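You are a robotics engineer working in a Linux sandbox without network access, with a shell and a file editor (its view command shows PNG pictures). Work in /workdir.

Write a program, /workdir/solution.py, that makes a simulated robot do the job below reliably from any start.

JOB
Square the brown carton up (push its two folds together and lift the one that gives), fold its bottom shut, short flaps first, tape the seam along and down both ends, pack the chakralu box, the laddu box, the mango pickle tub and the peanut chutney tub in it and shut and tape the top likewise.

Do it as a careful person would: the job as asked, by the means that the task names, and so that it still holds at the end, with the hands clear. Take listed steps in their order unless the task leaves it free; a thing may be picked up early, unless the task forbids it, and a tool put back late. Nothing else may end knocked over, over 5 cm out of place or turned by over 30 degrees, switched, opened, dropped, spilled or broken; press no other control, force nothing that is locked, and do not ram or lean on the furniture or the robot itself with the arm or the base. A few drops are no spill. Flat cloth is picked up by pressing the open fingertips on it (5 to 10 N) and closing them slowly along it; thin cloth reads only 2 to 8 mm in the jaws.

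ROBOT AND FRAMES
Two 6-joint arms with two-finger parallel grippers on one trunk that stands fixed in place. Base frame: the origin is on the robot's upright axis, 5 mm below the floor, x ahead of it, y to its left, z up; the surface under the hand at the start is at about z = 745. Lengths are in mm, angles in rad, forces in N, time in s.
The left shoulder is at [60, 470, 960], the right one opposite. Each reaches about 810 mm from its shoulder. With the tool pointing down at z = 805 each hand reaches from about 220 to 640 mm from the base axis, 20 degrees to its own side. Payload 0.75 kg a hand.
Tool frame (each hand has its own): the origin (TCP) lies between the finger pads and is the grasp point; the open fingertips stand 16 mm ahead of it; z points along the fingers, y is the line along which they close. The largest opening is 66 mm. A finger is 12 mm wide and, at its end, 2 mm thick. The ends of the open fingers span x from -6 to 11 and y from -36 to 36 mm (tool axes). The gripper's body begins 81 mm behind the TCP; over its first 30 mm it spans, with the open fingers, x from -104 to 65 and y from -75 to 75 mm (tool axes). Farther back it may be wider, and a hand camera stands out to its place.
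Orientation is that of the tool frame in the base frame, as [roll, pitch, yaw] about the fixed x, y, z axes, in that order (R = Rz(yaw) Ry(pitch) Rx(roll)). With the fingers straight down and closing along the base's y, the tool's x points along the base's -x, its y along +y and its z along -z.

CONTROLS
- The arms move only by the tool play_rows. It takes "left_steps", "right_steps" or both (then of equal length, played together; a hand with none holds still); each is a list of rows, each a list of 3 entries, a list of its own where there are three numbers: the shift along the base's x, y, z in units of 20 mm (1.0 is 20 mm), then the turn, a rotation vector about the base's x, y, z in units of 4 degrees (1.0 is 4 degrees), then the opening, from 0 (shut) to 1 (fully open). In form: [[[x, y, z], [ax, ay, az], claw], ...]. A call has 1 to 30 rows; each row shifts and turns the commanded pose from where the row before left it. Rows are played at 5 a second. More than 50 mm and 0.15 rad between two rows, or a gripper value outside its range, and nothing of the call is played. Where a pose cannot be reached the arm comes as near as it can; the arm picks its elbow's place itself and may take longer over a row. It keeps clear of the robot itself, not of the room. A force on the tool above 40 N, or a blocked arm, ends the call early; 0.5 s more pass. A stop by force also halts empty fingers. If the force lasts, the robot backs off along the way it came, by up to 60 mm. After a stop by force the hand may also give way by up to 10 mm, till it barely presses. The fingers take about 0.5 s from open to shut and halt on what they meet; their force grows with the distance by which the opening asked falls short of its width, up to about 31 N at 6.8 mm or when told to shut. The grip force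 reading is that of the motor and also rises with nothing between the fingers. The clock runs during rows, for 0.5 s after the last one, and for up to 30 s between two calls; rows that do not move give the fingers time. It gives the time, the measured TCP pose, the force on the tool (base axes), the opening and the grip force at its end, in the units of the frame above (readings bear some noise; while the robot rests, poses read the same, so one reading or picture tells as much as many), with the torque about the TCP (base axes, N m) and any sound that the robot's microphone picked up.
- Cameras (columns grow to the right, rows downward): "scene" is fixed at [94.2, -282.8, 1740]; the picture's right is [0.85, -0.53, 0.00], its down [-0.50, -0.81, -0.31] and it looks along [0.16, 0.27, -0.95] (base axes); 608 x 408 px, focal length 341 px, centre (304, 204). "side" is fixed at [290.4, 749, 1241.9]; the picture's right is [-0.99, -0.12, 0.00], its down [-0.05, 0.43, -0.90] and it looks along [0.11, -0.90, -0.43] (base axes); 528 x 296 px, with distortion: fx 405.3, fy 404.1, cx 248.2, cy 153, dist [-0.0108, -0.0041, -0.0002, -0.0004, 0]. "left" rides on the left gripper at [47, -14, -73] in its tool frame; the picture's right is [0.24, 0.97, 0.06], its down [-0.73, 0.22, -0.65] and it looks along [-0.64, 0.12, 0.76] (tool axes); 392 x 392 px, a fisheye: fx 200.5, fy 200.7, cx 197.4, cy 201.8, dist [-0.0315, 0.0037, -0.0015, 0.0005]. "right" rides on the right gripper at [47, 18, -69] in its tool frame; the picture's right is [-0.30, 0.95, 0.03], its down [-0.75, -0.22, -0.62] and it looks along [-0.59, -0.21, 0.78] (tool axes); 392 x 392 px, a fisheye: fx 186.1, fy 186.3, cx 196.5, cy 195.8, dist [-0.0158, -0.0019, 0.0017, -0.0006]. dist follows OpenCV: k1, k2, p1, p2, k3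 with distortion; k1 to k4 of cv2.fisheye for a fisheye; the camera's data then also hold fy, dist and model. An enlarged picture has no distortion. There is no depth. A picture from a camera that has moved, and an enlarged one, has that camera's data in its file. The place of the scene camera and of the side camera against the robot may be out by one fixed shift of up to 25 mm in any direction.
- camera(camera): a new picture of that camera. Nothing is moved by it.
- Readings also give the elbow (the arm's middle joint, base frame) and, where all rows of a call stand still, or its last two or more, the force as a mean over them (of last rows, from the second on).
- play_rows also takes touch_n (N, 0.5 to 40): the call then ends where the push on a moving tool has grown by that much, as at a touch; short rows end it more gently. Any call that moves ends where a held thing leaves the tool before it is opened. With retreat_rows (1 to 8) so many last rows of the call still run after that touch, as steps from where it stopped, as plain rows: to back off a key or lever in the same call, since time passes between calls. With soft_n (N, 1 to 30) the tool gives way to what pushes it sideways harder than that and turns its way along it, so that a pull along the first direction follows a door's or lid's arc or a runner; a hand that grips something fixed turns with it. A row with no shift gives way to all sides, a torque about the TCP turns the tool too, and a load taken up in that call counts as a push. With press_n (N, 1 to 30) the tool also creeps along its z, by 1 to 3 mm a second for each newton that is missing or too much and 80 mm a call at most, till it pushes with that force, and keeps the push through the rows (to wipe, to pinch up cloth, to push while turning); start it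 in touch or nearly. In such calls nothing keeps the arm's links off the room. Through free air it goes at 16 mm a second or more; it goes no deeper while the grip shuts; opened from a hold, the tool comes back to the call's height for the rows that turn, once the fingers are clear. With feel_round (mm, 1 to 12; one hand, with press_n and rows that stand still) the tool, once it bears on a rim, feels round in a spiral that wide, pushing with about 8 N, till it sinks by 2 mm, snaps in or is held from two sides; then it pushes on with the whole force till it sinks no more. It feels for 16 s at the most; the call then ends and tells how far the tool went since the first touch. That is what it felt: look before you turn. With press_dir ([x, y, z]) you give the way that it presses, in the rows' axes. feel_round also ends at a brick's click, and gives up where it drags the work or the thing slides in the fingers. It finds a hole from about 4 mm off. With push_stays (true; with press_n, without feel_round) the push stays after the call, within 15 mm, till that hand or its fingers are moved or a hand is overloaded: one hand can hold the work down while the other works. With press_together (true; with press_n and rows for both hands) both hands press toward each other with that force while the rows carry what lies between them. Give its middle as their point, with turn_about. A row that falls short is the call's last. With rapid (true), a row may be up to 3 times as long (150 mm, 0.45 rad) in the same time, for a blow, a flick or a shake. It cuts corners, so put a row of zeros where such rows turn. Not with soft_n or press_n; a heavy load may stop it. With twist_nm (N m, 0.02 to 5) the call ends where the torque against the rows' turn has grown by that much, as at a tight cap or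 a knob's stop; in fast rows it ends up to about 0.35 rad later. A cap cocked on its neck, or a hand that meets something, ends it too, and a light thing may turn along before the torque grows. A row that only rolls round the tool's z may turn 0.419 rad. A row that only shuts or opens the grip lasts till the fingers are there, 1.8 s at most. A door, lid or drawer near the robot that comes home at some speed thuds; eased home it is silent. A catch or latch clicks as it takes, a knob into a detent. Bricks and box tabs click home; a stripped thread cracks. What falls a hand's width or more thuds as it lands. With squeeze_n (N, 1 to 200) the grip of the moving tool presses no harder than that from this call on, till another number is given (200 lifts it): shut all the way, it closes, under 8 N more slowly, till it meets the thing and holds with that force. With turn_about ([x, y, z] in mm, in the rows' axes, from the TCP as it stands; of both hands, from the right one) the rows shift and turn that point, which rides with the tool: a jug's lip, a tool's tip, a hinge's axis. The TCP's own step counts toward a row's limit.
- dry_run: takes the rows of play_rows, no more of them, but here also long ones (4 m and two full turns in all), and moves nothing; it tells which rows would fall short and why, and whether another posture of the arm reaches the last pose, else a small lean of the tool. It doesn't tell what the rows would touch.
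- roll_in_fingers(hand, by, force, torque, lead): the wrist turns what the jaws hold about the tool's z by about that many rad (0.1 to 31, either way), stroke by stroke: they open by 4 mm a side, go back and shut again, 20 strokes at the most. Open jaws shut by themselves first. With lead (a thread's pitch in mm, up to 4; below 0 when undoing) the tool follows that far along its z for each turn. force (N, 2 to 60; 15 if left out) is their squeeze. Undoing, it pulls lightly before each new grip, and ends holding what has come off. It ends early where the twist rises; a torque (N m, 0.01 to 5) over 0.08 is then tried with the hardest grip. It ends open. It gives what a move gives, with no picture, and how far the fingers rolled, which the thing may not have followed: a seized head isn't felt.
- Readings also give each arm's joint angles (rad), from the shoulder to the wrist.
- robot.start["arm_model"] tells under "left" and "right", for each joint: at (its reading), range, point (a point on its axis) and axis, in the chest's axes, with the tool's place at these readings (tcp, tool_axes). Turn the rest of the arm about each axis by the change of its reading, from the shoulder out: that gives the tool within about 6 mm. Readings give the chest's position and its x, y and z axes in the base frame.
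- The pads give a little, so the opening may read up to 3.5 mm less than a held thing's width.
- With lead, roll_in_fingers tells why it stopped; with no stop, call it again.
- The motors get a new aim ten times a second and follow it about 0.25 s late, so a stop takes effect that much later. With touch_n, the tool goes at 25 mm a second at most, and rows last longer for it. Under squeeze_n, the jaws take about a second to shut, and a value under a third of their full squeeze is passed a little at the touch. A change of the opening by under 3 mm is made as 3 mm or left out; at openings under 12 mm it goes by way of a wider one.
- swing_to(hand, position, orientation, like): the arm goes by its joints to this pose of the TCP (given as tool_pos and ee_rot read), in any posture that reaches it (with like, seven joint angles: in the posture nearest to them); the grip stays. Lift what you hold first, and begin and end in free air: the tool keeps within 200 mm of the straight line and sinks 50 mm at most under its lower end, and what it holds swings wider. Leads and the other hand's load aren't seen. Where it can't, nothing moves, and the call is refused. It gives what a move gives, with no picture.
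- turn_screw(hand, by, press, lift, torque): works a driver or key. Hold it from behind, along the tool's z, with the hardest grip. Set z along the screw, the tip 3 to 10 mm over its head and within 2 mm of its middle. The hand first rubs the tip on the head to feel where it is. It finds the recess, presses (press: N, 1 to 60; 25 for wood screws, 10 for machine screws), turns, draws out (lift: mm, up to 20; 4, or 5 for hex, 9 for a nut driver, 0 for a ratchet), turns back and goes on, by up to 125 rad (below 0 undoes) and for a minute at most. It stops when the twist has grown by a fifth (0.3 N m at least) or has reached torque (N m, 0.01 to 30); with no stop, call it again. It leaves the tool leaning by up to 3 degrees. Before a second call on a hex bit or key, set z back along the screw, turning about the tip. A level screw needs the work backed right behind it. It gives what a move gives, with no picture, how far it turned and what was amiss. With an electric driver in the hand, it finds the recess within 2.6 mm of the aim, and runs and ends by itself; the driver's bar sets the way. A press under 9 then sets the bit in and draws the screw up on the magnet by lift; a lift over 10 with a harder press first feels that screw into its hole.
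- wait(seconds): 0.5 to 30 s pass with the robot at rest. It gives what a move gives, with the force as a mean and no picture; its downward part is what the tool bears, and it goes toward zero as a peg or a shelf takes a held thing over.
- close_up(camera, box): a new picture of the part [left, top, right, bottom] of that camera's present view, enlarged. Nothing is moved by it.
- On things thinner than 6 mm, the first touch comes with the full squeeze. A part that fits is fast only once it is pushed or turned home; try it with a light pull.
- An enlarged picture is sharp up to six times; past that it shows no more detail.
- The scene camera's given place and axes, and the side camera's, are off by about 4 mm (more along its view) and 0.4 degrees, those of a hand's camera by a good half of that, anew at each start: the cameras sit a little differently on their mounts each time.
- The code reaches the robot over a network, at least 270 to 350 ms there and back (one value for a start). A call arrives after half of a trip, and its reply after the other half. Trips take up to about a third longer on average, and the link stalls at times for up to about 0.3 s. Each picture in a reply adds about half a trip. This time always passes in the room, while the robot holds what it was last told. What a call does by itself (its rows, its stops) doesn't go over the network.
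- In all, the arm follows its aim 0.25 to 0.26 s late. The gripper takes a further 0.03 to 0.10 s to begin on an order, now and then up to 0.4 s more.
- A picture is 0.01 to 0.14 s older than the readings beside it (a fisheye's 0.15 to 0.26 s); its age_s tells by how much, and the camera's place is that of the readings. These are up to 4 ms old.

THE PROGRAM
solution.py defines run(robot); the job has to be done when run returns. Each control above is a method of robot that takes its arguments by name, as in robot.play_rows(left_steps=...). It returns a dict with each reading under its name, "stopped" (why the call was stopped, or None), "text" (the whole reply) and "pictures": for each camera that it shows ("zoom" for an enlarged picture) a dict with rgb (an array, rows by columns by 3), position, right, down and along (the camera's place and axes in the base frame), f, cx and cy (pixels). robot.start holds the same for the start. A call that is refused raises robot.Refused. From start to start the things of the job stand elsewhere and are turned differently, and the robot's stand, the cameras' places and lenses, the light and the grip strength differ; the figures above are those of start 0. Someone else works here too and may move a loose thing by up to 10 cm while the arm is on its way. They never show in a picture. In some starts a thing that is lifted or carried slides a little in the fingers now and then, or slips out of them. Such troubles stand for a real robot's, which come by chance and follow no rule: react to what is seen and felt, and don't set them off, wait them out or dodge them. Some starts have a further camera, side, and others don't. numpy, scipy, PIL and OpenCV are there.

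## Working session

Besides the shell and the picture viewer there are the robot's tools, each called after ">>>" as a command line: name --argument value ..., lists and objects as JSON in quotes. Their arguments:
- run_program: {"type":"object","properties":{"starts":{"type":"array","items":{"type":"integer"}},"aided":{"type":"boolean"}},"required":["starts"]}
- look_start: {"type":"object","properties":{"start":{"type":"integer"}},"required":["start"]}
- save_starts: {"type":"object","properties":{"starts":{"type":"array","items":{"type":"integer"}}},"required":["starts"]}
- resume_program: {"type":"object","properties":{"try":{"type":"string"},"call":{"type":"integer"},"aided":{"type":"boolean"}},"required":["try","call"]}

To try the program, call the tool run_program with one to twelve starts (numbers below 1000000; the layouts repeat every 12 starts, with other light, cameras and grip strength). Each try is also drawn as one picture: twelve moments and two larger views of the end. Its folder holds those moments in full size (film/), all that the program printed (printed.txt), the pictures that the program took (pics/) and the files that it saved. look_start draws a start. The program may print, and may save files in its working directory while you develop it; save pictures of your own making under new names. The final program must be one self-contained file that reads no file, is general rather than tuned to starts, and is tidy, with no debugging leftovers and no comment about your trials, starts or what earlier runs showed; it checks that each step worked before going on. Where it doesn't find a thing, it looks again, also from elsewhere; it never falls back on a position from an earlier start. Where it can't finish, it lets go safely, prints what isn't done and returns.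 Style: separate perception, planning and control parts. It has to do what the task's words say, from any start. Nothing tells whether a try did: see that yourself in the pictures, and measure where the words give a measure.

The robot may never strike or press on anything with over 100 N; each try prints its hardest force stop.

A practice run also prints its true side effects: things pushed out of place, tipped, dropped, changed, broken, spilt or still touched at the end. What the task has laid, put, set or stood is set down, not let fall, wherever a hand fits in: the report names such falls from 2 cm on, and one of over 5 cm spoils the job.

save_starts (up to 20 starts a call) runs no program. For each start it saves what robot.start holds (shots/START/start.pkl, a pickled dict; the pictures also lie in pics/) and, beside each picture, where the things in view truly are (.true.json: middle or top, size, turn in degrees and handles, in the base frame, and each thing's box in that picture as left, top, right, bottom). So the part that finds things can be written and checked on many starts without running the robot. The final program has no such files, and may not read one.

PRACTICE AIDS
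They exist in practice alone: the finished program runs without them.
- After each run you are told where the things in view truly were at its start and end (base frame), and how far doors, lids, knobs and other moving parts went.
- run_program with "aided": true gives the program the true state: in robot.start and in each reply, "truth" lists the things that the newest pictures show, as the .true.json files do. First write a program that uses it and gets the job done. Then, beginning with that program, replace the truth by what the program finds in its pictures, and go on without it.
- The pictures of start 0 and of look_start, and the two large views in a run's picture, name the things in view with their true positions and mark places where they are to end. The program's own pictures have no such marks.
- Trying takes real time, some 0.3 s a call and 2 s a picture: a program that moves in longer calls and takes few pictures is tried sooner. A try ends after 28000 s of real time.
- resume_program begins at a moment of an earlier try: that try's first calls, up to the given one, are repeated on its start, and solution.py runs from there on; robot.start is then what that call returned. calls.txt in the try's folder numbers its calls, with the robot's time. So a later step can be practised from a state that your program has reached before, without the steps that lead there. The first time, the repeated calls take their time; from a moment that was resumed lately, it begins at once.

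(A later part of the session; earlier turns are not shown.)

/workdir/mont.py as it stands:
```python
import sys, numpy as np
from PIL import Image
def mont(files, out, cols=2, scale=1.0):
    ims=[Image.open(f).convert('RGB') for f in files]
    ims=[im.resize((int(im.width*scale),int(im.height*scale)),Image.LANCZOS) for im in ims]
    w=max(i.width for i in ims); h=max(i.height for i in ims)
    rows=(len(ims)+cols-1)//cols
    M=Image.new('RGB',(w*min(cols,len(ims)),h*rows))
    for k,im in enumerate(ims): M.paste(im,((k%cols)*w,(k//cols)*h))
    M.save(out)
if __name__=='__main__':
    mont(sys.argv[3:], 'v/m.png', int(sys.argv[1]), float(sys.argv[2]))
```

```bash
cd /workdir && ls && wc -l src/*.py && cat mk.sh go.sh last.sh
```

```text
__pycache__
cal.pkl
cal1.py
cal2.py
fake.py
fr.py
go.sh
last.sh
mk.sh
mont.py
ol.py
pics
runs
shots
solution.py
src
start0
tl.py
v
   47 src/cam.py
  184 src/ctl.py
   97 src/dev.py
   21 src/e1.py
   35 src/e_gun.py
   41 src/e_long.py
   15 src/e_shift.py
   21 src/e_short.py
   33 src/e_sq.py
   24 src/e_t1.py
   13 src/e_tape1.py
   24 src/e_tape2.py
   15 src/eg.py
  132 src/kin.py
   59 src/model.py
  121 src/plan.py
   80 src/rig0.py
  962 total
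#!/bin/bash
# [ST=runs/x/state_y.pkl] mk.sh part... : concatenates src parts into solution.py (ST embeds a saved state for resume_program)
cd /workdir; : > solution.py; for f in "$@"; do cat src/$f.py >> solution.py; printf '\n\n' >> solution.py; done
if [ -n "$ST" ]; then echo "STATE = '$(base64 -w0 $ST)'" >> solution.py; fi
python3 -m py_compile solution.py
#!/bin/bash
# go.sh RUN STATE CALL : builds the experiment on a saved state and checks it on the stand-in
cd /workdir; ST=runs/$1/state_$2.pkl ./mk.sh ${PARTS:-kin cam model plan ctl dev eg e1} && python3 fake.py $1 $3 2>&1 | tail -4; grep begin /tmp/fk/log.txt
#!/bin/bash
# last.sh [cols scale count] : log and picture montage of the newest run
cd /workdir; R=$(ls -dt runs/* | head -1); echo $R; cat $R/log.txt | cut -c1-260; tail -5 $R/printed.txt
python3 mont.py ${1:-3} ${2:-1} $(ls $R/pics/*.png | grep -v /000_ | tail -${3:-24})
```

```bash
cd /workdir && cat src/kin.py src/cam.py src/model.py src/plan.py
```

```text
import math
import numpy as np
import cv2
from scipy.spatial.transform import Rotation

HANDS = ('left', 'right')
UP = np.array([0.0, 0.0, 1.0])


def vec(*a):
    return np.array(a, float)


def unit(v):
    v = np.asarray(v, float)
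    return v / np.linalg.norm(v)


def rot(axis, deg):
    return Rotation.from_rotvec(unit(axis) * math.radians(deg)).as_matrix()


def rotvec(R):
    return Rotation.from_matrix(R).as_rotvec()


def from_rotvec(w):
    return Rotation.from_rotvec(w).as_matrix()


def tool_axes(pointing, closing):
    z = unit(pointing)
    y = unit(np.asarray(closing, float) - z * np.dot(z, closing))
    return np.column_stack([np.cross(y, z), y, z])


def _ry(a):
    c, s = math.cos(a), math.sin(a)
    return np.array([[c, 0, s], [0, 1, 0], [-s, 0, c]])


def _rz(a):
    c, s = math.cos(a), math.sin(a)
    return np.array([[c, -s, 0], [s, c, 0], [0, 0, 1]])


class Arm:
    UPPER, CRANK, FORE, HAND = 305.9, 0.1965, 300.0, 200.0
    LOW = np.array([-3.054, -1.815, 0.035, -3.054, -1.832, -3.054])
    HIGH = np.array([3.054, 1.221, 3.106, 3.054, 2.199, 3.054])

    def __init__(self, hand):
        self.side = 1.0 if hand == 'left' else -1.0
        self.shoulder = vec(60, 470 * self.side, 959.8)
        s = -self.side
        self.signs = vec(s, 1, 1, s, 1, s)

    def chain(self, q):
        a = np.asarray(q) * self.signs
        R1 = _rz(a[0])
        elbow = self.shoulder + R1 @ _ry(a[1] + self.CRANK)[:, 2] * self.UPPER
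        R3 = R1 @ _ry(a[1] + a[2])
        wrist = elbow + R3[:, 2] * self.FORE
        R4 = R3 @ _rz(a[3])
        R = R4 @ _ry(a[4]) @ _rz(a[5])
        points = [self.shoulder, self.shoulder, elbow, wrist, wrist, wrist]
        axes = np.array([UP, R1[:, 1], R1[:, 1], R3[:, 2], R4[:, 1], R[:, 2]]) * self.signs[:, None]
        return wrist + R[:, 2] * self.HAND, R, np.array(points), axes

    def frames(self, q):
        """Tool places, tool axes and elbow places for many postures at once."""
        a = q * self.signs
        upper = Rotation.from_euler('ZY', np.column_stack([a[:, 0], a[:, 1] + self.CRANK]))
        fore = Rotation.from_euler('ZY', np.column_stack([a[:, 0], a[:, 1] + a[:, 2]]))
        R = (fore * Rotation.from_euler('ZYZ', a[:, 3:])).as_matrix()
        elbow = self.shoulder + upper.apply(UP * self.UPPER)
        return elbow + fore.apply(UP * self.FORE) + R[:, :, 2] * self.HAND, R, elbow

    def fk(self, q):
        return self.chain(q)[:2]

    def jacobian(self, q):
        p, _, points, axes = self.chain(q)
        return np.vstack([np.cross(axes, p - points).T, axes.T])

    def gravity(self, q):
        """Torque (N m) of the arm's own weight about each joint."""
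        _, R, points, axes = self.chain(q)
        torque = np.zeros(6)
        for weight, centre, n in ((7.85, (points[1] + 2 * points[2]) / 3, 2), (6.87, (points[2] + points[3]) / 2, 3), (8.83, points[3] + R @ vec(-12, 0, 90), 6)):
            torque[:n] += (np.cross(centre - points, -UP * weight / 1000) * axes).sum(1)[:n]
        return torque

    def carrying(self, q, centre, weight):
        """Torque (N m) about each joint of a weight (N) at this place in the tool's frame."""
        p, R, points, axes = self.chain(q)
        return (np.cross(p + R @ centre - points, -UP * weight / 1000) * axes).sum(1)

    def solutions(self, p, R):
        w = p - R[:, 2] * self.HAND - self.shoulder
        d = np.linalg.norm(w)
        c = (d * d - self.UPPER ** 2 - self.FORE ** 2) / (2 * self.UPPER * self.FORE)
        if abs(c) > 1:
            return []
        bend = math.acos(c)
        a0 = math.atan2(w[1], w[0])
        lean = math.atan2(math.hypot(w[0], w[1]), w[2]) - math.atan2(self.FORE * math.sin(bend), self.UPPER + self.FORE * c)
        a1, a2 = lean - self.CRANK, bend + self.CRANK
        M = (_rz(a0) @ _ry(a1 + a2)).T @ R
        out = []
        for s in (1, -1):
            a4 = s * math.acos(np.clip(M[2, 2], -1, 1))
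            out.append(vec(a0, a1, a2, math.atan2(s * M[1, 2], s * M[0, 2]), a4, math.atan2(s * M[2, 1], -s * M[2, 0])) * self.signs)
        return out

    def margin(self, q):
        return float(min((q - self.LOW).min(), (self.HIGH - q).min()))

    def ik(self, p, R, near):
        sols = self.solutions(p, R)
        if not sols:
            return None
        sols = [near + (q - near + np.pi) % (2 * np.pi) - np.pi for q in sols]
        return min(sols, key=lambda q: np.abs(q - near).sum())


def joints_of(reply, hand):
    return np.delete(np.array(reply[hand + '_joint angles'], float), 2)


def pose_of(reply, hand):
    return np.array(reply[hand + '_tool_pos'], float), Rotation.from_euler('xyz', reply[hand + '_ee_rot']).as_matrix()
class View:
    def __init__(self, pic):
        self.rgb = pic.get('rgb')
        self.origin = np.array(pic['position'], float)
        u, _, vt = np.linalg.svd(np.column_stack([pic['right'], pic['down'], pic['along']]))
        self.axes = u @ vt
        self.f = vec(pic['f'], pic.get('fy', pic['f']))
        self.c = vec(pic['cx'], pic['cy'])
        self.model = pic.get('model')
        self.dist = np.array(pic.get('dist', []), float)

    def project(self, points):
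        d = (np.asarray(points, float) - self.origin) @ self.axes
        k = self.dist
        if self.model == 'fisheye':
            r = np.maximum(np.hypot(d[..., 0], d[..., 1]), 1e-9)
            t = np.arctan2(r, d[..., 2])
            t2 = t * t
            xy = d[..., :2] * (t * (1 + t2 * (k[0] + t2 * (k[1] + t2 * (k[2] + t2 * k[3])))) / r)[..., None]
        else:
            xy = d[..., :2] / np.maximum(d[..., 2:], 1e-3)
            if len(k):
                r2 = np.minimum((xy ** 2).sum(-1, keepdims=True), 2.0)
                xy = xy * (1 + r2 * (k[0] + r2 * k[1]))
        return xy * self.f + self.c

    def rays(self, pixels):
        xy = (np.asarray(pixels, float) - self.c) / self.f
        k = self.dist
        if self.model == 'fisheye':
            r = np.maximum(np.linalg.norm(xy, axis=-1, keepdims=True), 1e-9)
            t = r.copy()
            for _ in range(6):
                t2 = t * t
                t = r / (1 + t2 * (k[0] + t2 * (k[1] + t2 * (k[2] + t2 * k[3]))))
            d = np.concatenate([xy / r * np.sin(t), np.cos(t)], -1)
        else:
            if len(k):
                r2 = (xy ** 2).sum(-1, keepdims=True)
                xy = xy / (1 + r2 * (k[0] + r2 * k[1]))
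            d = np.concatenate([xy, np.ones_like(xy[..., :1])], -1)
            d /= np.linalg.norm(d, axis=-1, keepdims=True)
        return d @ self.axes.T

    def on_level(self, pixels, z):
        d = self.rays(pixels)
        return self.origin + d * ((z - self.origin[2]) / d[..., 2:])
LENGTH, WIDTH, CARD, FLAP, SLOT = 220.0, 150.0, 3.6, 76.0, 3.0
LONG_HINGE, SHORT_HINGE = 50.5, 46.5


def carton_panels(skew, flaps):
    """Panels (centre, axes, half sizes) in the carton's frame: x along the long walls, z towards the bottom.
    Walls go round as long, short, long, short; flaps[0] are those at the +z end, flaps[1] those at the -z end."""
    c, s = math.cos(math.radians(skew)), math.sin(math.radians(skew))
    a, b = vec(LENGTH, 0, 0), vec(WIDTH * c, WIDTH * s, 0)
    corners = [(-a - b) / 2, (a - b) / 2, (a + b) / 2, (b - a) / 2]
    walls, ends = [], [[], []]
    for k in range(4):
        p, q = corners[k], corners[(k + 1) % 4]
        size = WIDTH if k % 2 else LENGTH
        along = (q - p) / size
        out = vec(along[1], -along[0], 0)
        middle = (p + q) / 2 + out * CARD / 2
        hinge = SHORT_HINGE if k % 2 else LONG_HINGE
        walls.append((middle, np.column_stack([along, UP, out]), vec(size / 2, hinge, CARD / 2)))
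        for e, sign in enumerate((1, -1)):
            t = math.radians(flaps[e][k])
            span = sign * UP * math.cos(t) - out * math.sin(t)
            face = sign * UP * math.sin(t) + out * math.cos(t)
            ends[e].append((middle + sign * hinge * UP + span * FLAP / 2, np.column_stack([along, span, face]), vec(size / 2 - SLOT, FLAP / 2, CARD / 2)))
    return tuple(np.array(x) for x in zip(*(walls + ends[0] + ends[1])))


def first_hit(origin, dirs, boxes):
    """Distance along each ray to the nearest box, and that box's number."""
    centre, axes, half = boxes
    o = np.einsum('bi,bij->bj', origin - centre, axes)
    d = np.einsum('ni,bij->nbj', dirs, axes)
    d = np.where(np.abs(d) < 1e-9, 1e-9, d)
    t0, t1 = (-half - o) / d, (half - o) / d
    near, far = np.minimum(t0, t1).max(-1), np.maximum(t0, t1).min(-1)
    t = np.where((near <= far) & (far > 0), near, np.inf)
    return t.min(1), t.argmin(1)


def edge_samples(half, step):
    """Points along the long edges of every panel: panel number, place and direction in the panel's frame."""
    index, place, direction = [], [], []
    for k, h in enumerate(half):
        for a in (0, 1):
            n = max(2, int(2 * h[a] / step))
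            for t in (np.arange(n) + 0.5) / n * 2 - 1:
                for side in (-1, 1):
                    for face in (-1, 1):
                        p = vec(0, 0, face)
                        p[a], p[1 - a] = t, side
                        index.append(k)
                        place.append(p * h)
                        direction.append(np.eye(3)[a])
    return np.array(index), np.array(place), np.array(direction)


def sample(image, uv):
    uv = np.asarray(uv, np.float32) - 0.5
    return cv2.remap(image, uv[..., 0], uv[..., 1], cv2.INTER_LINEAR, borderMode=cv2.BORDER_CONSTANT)
def box(centre, axes, half):
    return np.asarray(centre, float)[None], np.asarray(axes, float)[None], np.asarray(half, float)[None]


def join(*groups):
    return tuple(np.concatenate(x) for x in zip(*groups))


def box_distance(points, boxes):
    """Signed distance from each point to the nearest of the boxes."""
    centre, axes, half = boxes
    d = np.abs((points @ axes.transpose(1, 0, 2).reshape(3, -1)).reshape(points.shape[:-1] + (-1, 3)) - np.einsum('bi,bij->bj', centre, axes)) - half
    return (np.linalg.norm(np.maximum(d, 0), axis=-1) + np.minimum(d.max(-1), 0)).min(-1)


def gripper_balls(side, width):
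    """The gripper as balls (x, y, z, radius) in the tool's frame."""
    fingers = ((12, 0, 5, 3.5, 1.5), (3, -3, 8, 5, 3.5), (-10, -6, 10, 7, 6.5), (-26, -9, 12, 10.5, 10), (-46, -14, 16, 14.5, 14), (-66, -14, 16, 14.5, 14))
    balls = [(x, s * (width / 2 + y), z, r) for z, x0, x1, r, y in fingers for x in (x0, x1) for s in (-1, 1)]
    balls += [(x, y, -87, 16) for x in (-14, 14) for y in (-61, -37, -12, 12, 37, 61)]
    balls += [(x, y, z, 17) for x, z in ((-97, -112), (-76, -121)) for y in (-8, 8)]
    balls += [(50, -16 * side, -77, 16), (-48, 0, -125, 18), (0, 0, -120, 33), (0, 0, -155, 35), (0, 0, -195, 35)]
    return np.array(balls, float)


class Room:
    """What the arms have to keep clear of, and ways round it."""
    MARGIN = 14.0

    def __init__(self, hands):
        self.hands = hands
        self.things = {'base': box((0, 0, 790), np.eye(3), (195, 700, 95))}
        self.random = np.random.default_rng(0)

    @staticmethod
    def body(hand, q, grip=None):
        """Centres (postures x balls x 3) and radii of the balls that make up an arm and its load."""
        tcp, R, elbow = hand.arm.frames(np.atleast_2d(q))
        balls = np.vstack([gripper_balls(hand.arm.side, max(hand.width, 66 * hand.grip) if grip is None else 66 * grip), hand.cargo])
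        wrist = tcp - R[:, :, 2] * Arm.HAND
        links = [wrist + (elbow - wrist) * t for t in (0.12, 0.26, 0.4, 0.55, 0.7, 0.85, 1.0)] + [elbow + (hand.arm.shoulder - elbow) * t for t in (0.2, 0.4)]
        centres = np.concatenate([tcp[:, None] + balls[:, :3] @ R.transpose(0, 2, 1), np.stack(links, 1)], 1)
        return centres + hand.base, np.r_[balls[:, 3], [40.0] * len(links)]

    def clearance(self, hand, q, skip=(), grip=None, other=None):
        """Least distance, for each posture, to the things not skipped and to the other arm."""
        centres, radii = self.body(hand, q, grip)
        gap = box_distance(centres, join(*[b for name, b in self.things.items() if name not in skip]))
        if 'arm' not in skip:
            mate = self.hands[hand is self.hands[0]]
            there, sizes = self.body(mate, mate.aim if other is None else other)
            square = (centres ** 2).sum(-1)[:, :, None] + (there ** 2).sum(-1)[:, None] - 2 * centres @ there.transpose(0, 2, 1)
            gap = np.minimum(gap, (np.sqrt(np.maximum(square, 0)) - sizes).min(-1) - 8)
        return (gap - radii).min(-1)

    def follow(self, hand, poses, q):
        """Joint angles along straight moves through the poses, or None if the arm cannot make them."""
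        path = [q]
        for a, b in zip(poses, poses[1:]):
            w = rotvec(b[1] @ a[1].T)
            n = max(1, math.ceil(max(np.linalg.norm(b[0] - a[0]) / 20, np.linalg.norm(w) / 0.1)))
            for k in range(1, n + 1):
                q = hand.solve(a[0] + (b[0] - a[0]) * k / n, from_rotvec(w * k / n) @ a[1], path[-1])
                if q is None or np.abs(q - path[-1]).max() > 0.45 or abs(q[4]) < 0.12:
                    return None
                path.append(q)

    def postures(self, hand, poses):
        """Every way for the arm to pass through the poses."""
        first = [q for q in hand.arm.solutions(poses[0][0] - hand.base, poses[0][1]) if hand.arm.margin(q - hand.offset) > 0.05]
        return [path for path in (self.follow(hand, poses, q) for q in first) if path is not None]

    def route(self, hand, goal):
        """Corners of a free way through the joints' space from the present aim to the goal."""
        start = hand.aim
        ends = np.minimum(self.clearance(hand, np.array([start, goal])) - 1.0, self.MARGIN)
        weight = vec(600, 600, 450, 200, 220, 120)

        def free(a, b):
            q = np.linspace(a, b, 2 + int(np.linalg.norm((b - a) * weight) / 15))
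            near = np.array([np.linalg.norm((q - end) * weight, axis=1) for end in (start, goal)])
            need = np.minimum((ends[:, None] + 0.1 * near).min(0), self.MARGIN)
            return all((self.clearance(hand, q[k::3]) >= need[k::3]).all() for k in range(min(3, len(q))))

        def shorten(path):
            out = [path[0]]
            while len(path) > 1:
                k = next((k for k in range(len(path) - 1, 1, -1) if free(path[0], path[k])), 1)
                path = path[k:]
                out.append(path[0])
            return out

        if free(start, goal):
            return [goal]
        low = np.maximum(np.minimum(start, goal) - vec(0.5, 0.8, 0.6, 0.5, 0.6, 0.4), np.maximum(Arm.LOW + 0.12, vec(-9, -0.9, 0.5, -9, -9, -9)))
        high = np.minimum(np.maximum(start, goal) + vec(0.3, 0.1, 0.6, 0.5, 0.6, 0.4), np.minimum(Arm.HIGH - 0.12, vec(9, 9, 2.6, 9, 9, 9)))
        trees = [[(start, None)], [(goal, None)]]
        for _ in range(600):
            target = self.random.uniform(low, high)
            reached = 0
            for tree in trees:
                node = min(tree, key=lambda n: np.linalg.norm((n[0] - target) * weight))
                for part in (1.0, 0.4, 0.15):
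                    q = node[0] + (target - node[0]) * part
                    if free(node[0], q):
                        tree.append((q, node))
                        reached += part == 1.0
                        break
            if reached == 2:
                halves = [[], []]
                for half, tree in zip(halves, trees):
                    node = tree[-1]
                    while node:
                        half.append(node[0])
                        node = node[1]
                path = shorten(halves[0][::-1] + halves[1][1:])
                for _ in range(2):
                    path = shorten([a + (b - a) * k / 4 for a, b in zip(path, path[1:]) for k in range(4)] + [path[-1]])[::-1]
                return path[1:]
        raise Failed('no free way for the %s arm' % hand.name)
```

```bash
cd /workdir && cat src/ctl.py src/dev.py src/eg.py
```

```text
class Failed(Exception):
    pass


class Hand:
    """One arm: its calibration, the aim in true joint angles, and the pose that the robot was last given."""
    FRICTION = np.radians([0.17, 0.48, 0.42, 0.16, 0.29, 0.18])
    FRICTION_PER_NM = np.radians([0.0, 0.093, 0.0, 0.1, 0.0, 0.0])
    SAG_PER_NM = np.radians([0.0, 0.175, 0.125, 0.52, 0.25, 0.9])
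    GIVE_PER_NM = np.radians([0.45, 0.55, 0.42, 1.7, 0.9, 3.0])

    def __init__(self, name, reply):
        self.name = name
        self.arm = Arm(name)
        self.offset = np.zeros(6)
        self.base = np.zeros(3)
        self.lens = np.zeros(6)
        self.load = np.zeros(3), 0.0
        self.cargo = np.zeros((0, 4))
        self.read(reply)
        self.aim = self.joints.copy()
        self.told = self.arm.fk(self.joints - 0.77 * self.SAG_PER_NM * self.arm.gravity(self.joints))
        self.grip = min(1.0, self.width / 66.0)
        self.slack = np.zeros(6)
        self.bias = np.zeros(6)

    def read(self, reply):
        self.joints = joints_of(reply, self.name)
        fine = self.arm.ik(*pose_of(reply, self.name), self.joints)
        if fine is not None and np.abs(fine - self.joints).max() < 0.01:
            self.joints = fine
        self.width = reply[self.name + '_gripper_width']
        self.force = np.array(reply.get(self.name + '_mean force', reply[self.name + '_ft_force']), float)

    def place(self, q):
        p, R = self.arm.fk(q)
        return p + self.base, R

    def solve(self, p, R, near=None):
        q = self.arm.ik(p - self.base, R, self.aim if near is None else near)
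        return None if q is None or self.arm.margin(q - self.offset) < 0.03 else q

    @property
    def pose(self):
        return self.place(self.joints + self.offset)

    @property
    def goal(self):
        return self.place(self.aim)

    def command(self, q):
        self.slack = np.clip(self.slack + (q - self.aim) / math.radians(0.12), -1, 1)
        self.aim = q
        own, carried = self.arm.gravity(q), self.arm.carrying(q, *self.load)
        friction = self.FRICTION + self.FRICTION_PER_NM * np.abs(own + carried)
        return self.arm.fk(q - self.offset + friction * self.slack - self.SAG_PER_NM * own - self.GIVE_PER_NM * carried - self.bias)


class Rig:
    def __init__(self, robot):
        self.robot = robot
        self.left, self.right = self.hands = [Hand(h, robot.start) for h in HANDS]
        self.room = Room(self.hands)

    def read(self, reply):
        self.last = reply
        for hand in self.hands:
            hand.read(reply)

    def wait(self, seconds=0.5):
        self.read(self.robot.wait(seconds=seconds))

    def play(self, paths, **options):
        """Plays lists of (true joint angles, grip), one list a hand. True if it ran to its end."""
        count = max(len(path) for path in paths.values())
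        rows = {hand: [] for hand in paths}
        for i in range(count):
            steps = {}
            for hand, path in paths.items():
                q, hand.grip = path[min(i, len(path) - 1)]
                p, R = hand.command(q)
                steps[hand] = p - hand.told[0], rotvec(R @ hand.told[1].T)
                hand.told = p, R
            parts = max(1, math.ceil(max(max(np.linalg.norm(d) / 48, np.linalg.norm(w) / 0.145) for d, w in steps.values())))
            for hand, (d, w) in steps.items():
                rows[hand] += [[(d / 20 / parts).tolist(), (np.degrees(w) / 4 / parts).tolist(), float(hand.grip)]] * parts
        total = len(next(iter(rows.values())))
        size = math.ceil(total / math.ceil(total / 30))
        for i in range(0, total, size):
            self.read(self.robot.play_rows(**{hand.name + '_steps': r[i:i + size] for hand, r in rows.items()}, **options))
            if self.last['stopped'] or 'out of reach' in self.last['text']:
                for hand in paths:
                    hand.told = pose_of(self.last, hand.name)
                    hand.aim = hand.joints + hand.offset
                return False
        return True

    def trace(self, ways, speed=120.0, turn=30.0, **options):
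        """Moves the tools on straight lines through way points (place, axes[, grip]); the hands pass their points together."""
        paths = {hand: [] for hand in ways}
        state = {hand: (*hand.goal, hand.grip, hand.aim) for hand in ways}
        for i in range(max(len(w) for w in ways.values())):
            ends = {hand: w[min(i, len(w) - 1)] for hand, w in ways.items()}
            n = max(max(np.linalg.norm(e[0] - state[h][0]) / speed, np.degrees(np.linalg.norm(rotvec(e[1] @ state[h][1].T))) / turn) for h, e in ends.items())
            n = max(1, math.ceil(5 * n - 0.01))
            for hand, end in ends.items():
                p, R, grip, q = state[hand]
                grip = end[2] if len(end) > 2 else grip
                w = rotvec(end[1] @ R.T)
                for k in range(1, n + 1):
                    q = hand.solve(p + (end[0] - p) * k / n, from_rotvec(w * k / n) @ R, q)
                    if q is None:
                        raise Failed('the %s hand cannot reach %s' % (hand.name, np.round(end[0])))
                    paths[hand].append((q, grip))
                state[hand] = end[0], end[1], grip, q
        return self.play(paths, **options)

    def move(self, goals, **options):
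        return self.trace({hand: [g] for hand, g in goals.items()}, **options)

    def swing(self, goals, rate=6.0):
        """Moves by the joints to the given joint angles."""
        n = max(2, math.ceil(max(np.degrees(np.abs(q - hand.aim) * vec(1.8, 1.8, 1.4, 1, 1, 1)).max() for hand, q in goals.items()) / rate))
        return self.play({hand: [(hand.aim + (q - hand.aim) * k / n, hand.grip) for k in range(1, n + 1)] for hand, q in goals.items()})

    def travel(self, hand, goal, rate=6.0):
        """Takes one arm to the given joint angles by a free way."""
        path, last = [], hand.aim
        for q in self.room.route(hand, goal):
            n = max(2, math.ceil(np.degrees(np.abs(q - last) * vec(1.8, 1.8, 1.4, 1, 1, 1)).max() / rate))
            path += [last + (q - last) * k / n for k in range(1, n + 1)]
            last = q
        while path:
            straight = [abs(q[4]) < 0.2 or q[2] < 0.4 for q in path]
            n = next((k for k, s in enumerate(straight) if s != straight[0]), len(path))
            if straight[0]:
                n = min(n + 1, len(path))
                done = self.leap(hand, path[n - 1])
            else:
                done = self.play({hand: [(q, hand.grip) for q in path[:n]]})
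            if not done or np.abs(hand.joints + hand.offset - path[n - 1]).max() > 0.3:
                raise Failed('the %s arm was stopped on its way' % hand.name)
            path = path[n:]

    def leap(self, hand, q):
        """Passes a straight wrist or elbow, where rows would not tell the joints which way to go."""
        p, R = hand.command(q)
        self.read(self.robot.swing_to(hand=hand.name, position=p.tolist(), orientation=Rotation.from_matrix(R).as_euler('xyz').tolist(), like=np.insert(q - hand.offset, 2, 0.0).tolist()))
        hand.told = p, R
        return not self.last['stopped']

    def begin(self, hand, *choices, skip=('carton',)):
        """Of several lists of poses, picks the one that the arm does best, and goes to its first pose."""
        best = None
        for poses in choices:
            for path in self.room.postures(hand, poses):
                gap = min(self.room.clearance(hand, path, skip + ('arm',)).min(), self.room.clearance(hand, path[0]).min())
                ease = min(0.4, min(hand.arm.margin(q) for q in path), np.abs(path[:, 4]).min())
                score = min(gap, 15) + 20 * ease - np.abs(path[0] - hand.aim).sum()
                if best is None or score > best[0]:
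                    best = score, gap, poses, path[0]
        if best is None:
            raise Failed('the %s hand cannot reach %s' % (hand.name, np.round(choices[0][-1][0])))
        log('begin', hand.name, 'gap %.0f' % best[1], np.degrees(best[3]))
        self.travel(hand, best[3])
        return best[2]

    def arrive(self, goals, within=1.0, tries=3, **options):
        """In free air: moves to the goals, and makes the same move again, corrected, till the tools do get there."""
        start = {hand: hand.goal for hand in goals}
        self.move(goals, **options)
        for _ in range(tries - 1):
            off = [h for h in goals if np.linalg.norm(h.pose[0] - h.goal[0]) > within]
            if not off:
                return
            for hand in off:
                hand.bias = hand.bias + np.clip(hand.joints + hand.offset - hand.aim, -0.03, 0.03)
            self.trace({hand: [start[hand], start[hand], goals[hand]] for hand in off}, **options)

    def jaws(self, grips, **options):
        return self.play({hand: [(hand.aim, g)] * 3 for hand, g in grips.items()}, **options)


DOWN = tool_axes((0, 0, -1), (0, 1, 0))
import pickle as _pickle, sys as _sys, time as _time, traceback as _tb
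np.set_printoptions(precision=1, suppress=True, linewidth=200)
_LOG = open('log.txt', 'w')
def log(*a):
    print(*a, file=_LOG); _LOG.flush()
class Spy:
    """development wrapper: records every call and reply"""
    def __init__(self, robot, n=0):
        self._r = robot; self.start = robot.start; self.Refused = robot.Refused; self.n = n
        self.f = open('calls.pkl', 'wb'); self.T = {}; self.seen(robot.start); self.dump('start', {}, robot.start)
    def seen(self, r):
        self.fresh = set()
        for t in r.get('truth', []) or []:
            k = t['name'].replace('brown carton ', ''); self.T[k] = t; self.fresh.add(k)
    def dump(self, name, kw, r):
        d = {k: v for k, v in r.items() if k != 'pictures'}
        d['pictures'] = {c: {a: b for a, b in p.items() if a != 'rgb'} for c, p in r.get('pictures', {}).items()}
        _pickle.dump((self.n, name, kw, d), self.f); self.f.flush()
    def __getattr__(self, name):
        fn = getattr(self._r, name)
        def call(**kw):
            self.n += 1
            try:
                r = fn(**kw)
            except self.Refused as e:
                log('#%d REFUSED' % self.n, name, e); raise
            self.seen(r); self.dump(name, kw, r)
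            extra = [l for l in r['text'].split('\n') if not l.startswith(('left_', 'right_', 'chest', 't:', 'taken')) and 'joints allow' not in l and 'of its own' not in l]
            if extra: log('#%d' % self.n, name, ' | '.join(extra))
            return r
        return call
def zoom(robot, cam, p, half):
    c = robot.cams.get(cam) if cam in ('scene', 'side') else None
    if c is None:
        c = robot.camera(camera=cam)['pictures'][cam]
        c = {k: v for k, v in c.items() if k != 'rgb'} | {'shape': c['rgb'].shape}
        if cam in ('scene', 'side'): robot.cams[cam] = c
    v = View(c); u = v.project(p); r = half * v.f[0] / np.linalg.norm(p - v.origin); H, W = c['shape'][:2]
    box = [int(max(0, u[0] - r)), int(max(0, u[1] - r)), int(min(W, u[0] + r)), int(min(H, u[1] + r))]
    try:
        return View(robot.close_up(camera=cam, box=box)['pictures']['zoom'])
    except robot.Refused:
        return None
def tshow(robot, *names):
    for n in names:
        t = robot.T.get(n)
        if t: log('   ', n, '' if n in robot.fresh else '(old)', *[f'{k} {v}' for k, v in t.items() if k in ('centre', 'yaw', 'tilt', 'handles', 'now')])
def cshow(robot):
    T = robot.T; t = T.get('brown carton', {})
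    g = lambda n: ('%d' % T[n]['now'] + ('' if n in robot.fresh else '?')) if n in T else '-'
    log('    carton', '' if 'brown carton' in robot.fresh else '(old)', t.get('centre'), t.get('yaw'), t.get('tilt'), 'walls', g('left wall'), g('back wall'),
        *[e + ' ' + ' '.join(g(f'{s} {e} flap') for s in ('front', 'right', 'back', 'left')) for e in ('bottom', 'top')])
def show(rig, tag='', *hands):
    for h in hands or rig.hands:
        p, R = h.pose; pc, Rc = h.goal
        log('#%d' % rig.robot.n, tag, h.name[0], p, 'err', p - pc, np.degrees(rotvec(R @ Rc.T)), 'F', h.force, 'w', h.width)
CAL = {11: dict(table=741.8, left=([0, -.1, .3, .1, -1.2, -3.6], [-4, -1.1, .2]), right=([.1, -.6, 0, .7, -.9, 1.4], [-1.6, -2.5, -2.7]))}
STATE = None
def boot(robot, start=11):
    robot = Spy(robot); robot.cams = {}; rig = Rig(robot); rig.mem = {}
    if STATE:
        import base64
        s = _pickle.loads(base64.b64decode(STATE))
        for h in rig.hands: h.__dict__.update(s[h.name])
        robot.n = s['n']; robot.cams = s['cams']; robot.T = s['T'] | robot.T; rig.mem = s['mem']
    else:
        for h in rig.hands:
            h.offset = np.radians(CAL[start][h.name][0]); h.base = np.array(CAL[start][h.name][1]); h.aim = h.joints + h.offset
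        for c, p in robot.start['pictures'].items():
            if c in ('scene', 'side'): robot.cams[c] = {k: v for k, v in p.items() if k != 'rgb'} | {'shape': p['rgb'].shape}
    rig.table = CAL[start]['table']; furnish(rig)
    return robot, rig
def furnish(rig):
    T = rig.robot.T; W = rig.room.things
    W['table'] = box((600, 0, rig.table - 50), np.eye(3), (500, 900, 50))
    for n in ('chakralu box', 'laddu box', 'mango pickle tub', 'peanut chutney tub', 'red tape gun'):
        if n in T: W[n] = box(T[n]['centre'], rot(UP, T[n]['yaw']), np.array(T[n]['size']) / 2)
    t = T.get('carton leaflet', dict(centre=[776, 136, 874], yaw=-88))
    W['leaflet'] = box(t['centre'], rot(UP, t['yaw']) @ rot((1, 0, 0), 54), (210, 165, 5))
def set_carton(rig, c, F, flaps=((0,) * 4,) * 2, skew=90):
    a, b, h = carton_panels(skew, flaps); rig.room.things['carton'] = c + a @ F.T, F @ b, h
def true_carton(rig):
    T = rig.robot.T; P = []; Q = []
    fl = [[T.get(f'{s} {e} flap', {}).get('now', 0) for s in ('front', 'right', 'back', 'left')] for e in ('bottom', 'top')]
    skew = T['left wall']['now'] if 'left wall' in rig.robot.fresh else T['right wall']['now']
    a = carton_panels(skew, fl)[0]
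    for k, n in enumerate(['brown carton', 'right wall', 'back wall', 'left wall'] + [f'{s} {e} flap' for e in ('bottom', 'top') for s in ('front', 'right', 'back', 'left')]):
        if n in rig.robot.fresh: P.append(a[k]); Q.append(T[n]['centre'])
    P = np.array(P); Q = np.array(Q, float)
    F = Rotation.align_vectors(Q - Q.mean(0), P - P.mean(0))[0].as_matrix(); c = Q.mean(0) - F @ P.mean(0)
    set_carton(rig, c, F, fl, skew)
    log('    carton', c, 'az %.1f' % math.degrees(math.atan2(F[1, 0], F[0, 0])), 'up', np.round(F[2], 2).tolist(), 'skew', skew, np.round(fl).astype(int).tolist(), 'n', len(P), 'res %.1f' % np.abs(P @ F.T + c - Q).max())
    return c, F
def mark(rig, name):
    s = {h.name: {k: v for k, v in h.__dict__.items() if k != 'arm'} for h in rig.hands}
    s.update(n=rig.robot.n, cams=rig.robot.cams, T=rig.robot.T, mem=rig.mem)
    _pickle.dump(s, open('state_%s.pkl' % name, 'wb')); log('== mark', name, 'call', rig.robot.n)
GL = vec(-56, -17.5, -8); ROLLER = vec(141.5, -50.5, 2)
def gun_cargo():
    b = [(x, -17.5, 0, 19) for x in (-140, -115, -90, -65, -40)] + [(37 + 28 * math.cos(a), 8.5 + 28 * math.sin(a), 0, 33) for a in np.arange(6) * np.pi / 3]
    b += [(x, y, z, r) for x, y, r in ((141.5, -50.5, 13), (122, -38, 16), (100, -26, 20)) for z in (-16, 0, 16)]
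    b = np.array(b, float); b[:, :3] = (b[:, :3] - GL) @ DOWN
    return b
def helpers(c, F):
    def at(tip, pointing, closing, grip=0.0, flip=False):
        R = tool_axes(F @ vec(*pointing), F @ vec(*closing))
        if (R[2, 0] > 0) != flip: R = R @ rot(UP, 180)
        return c + F @ vec(*tip) - R @ vec(2.5, 0, 16), R, grip
    def gun(u, z, pitch, v=0):
        Gk = F @ rot((0, 1, 0), pitch) @ rot((1, 0, 0), 90)
        return c + F @ vec(u, v, z) + Gk @ (GL - ROLLER), Gk @ DOWN, 0.0
    return at, gun
```

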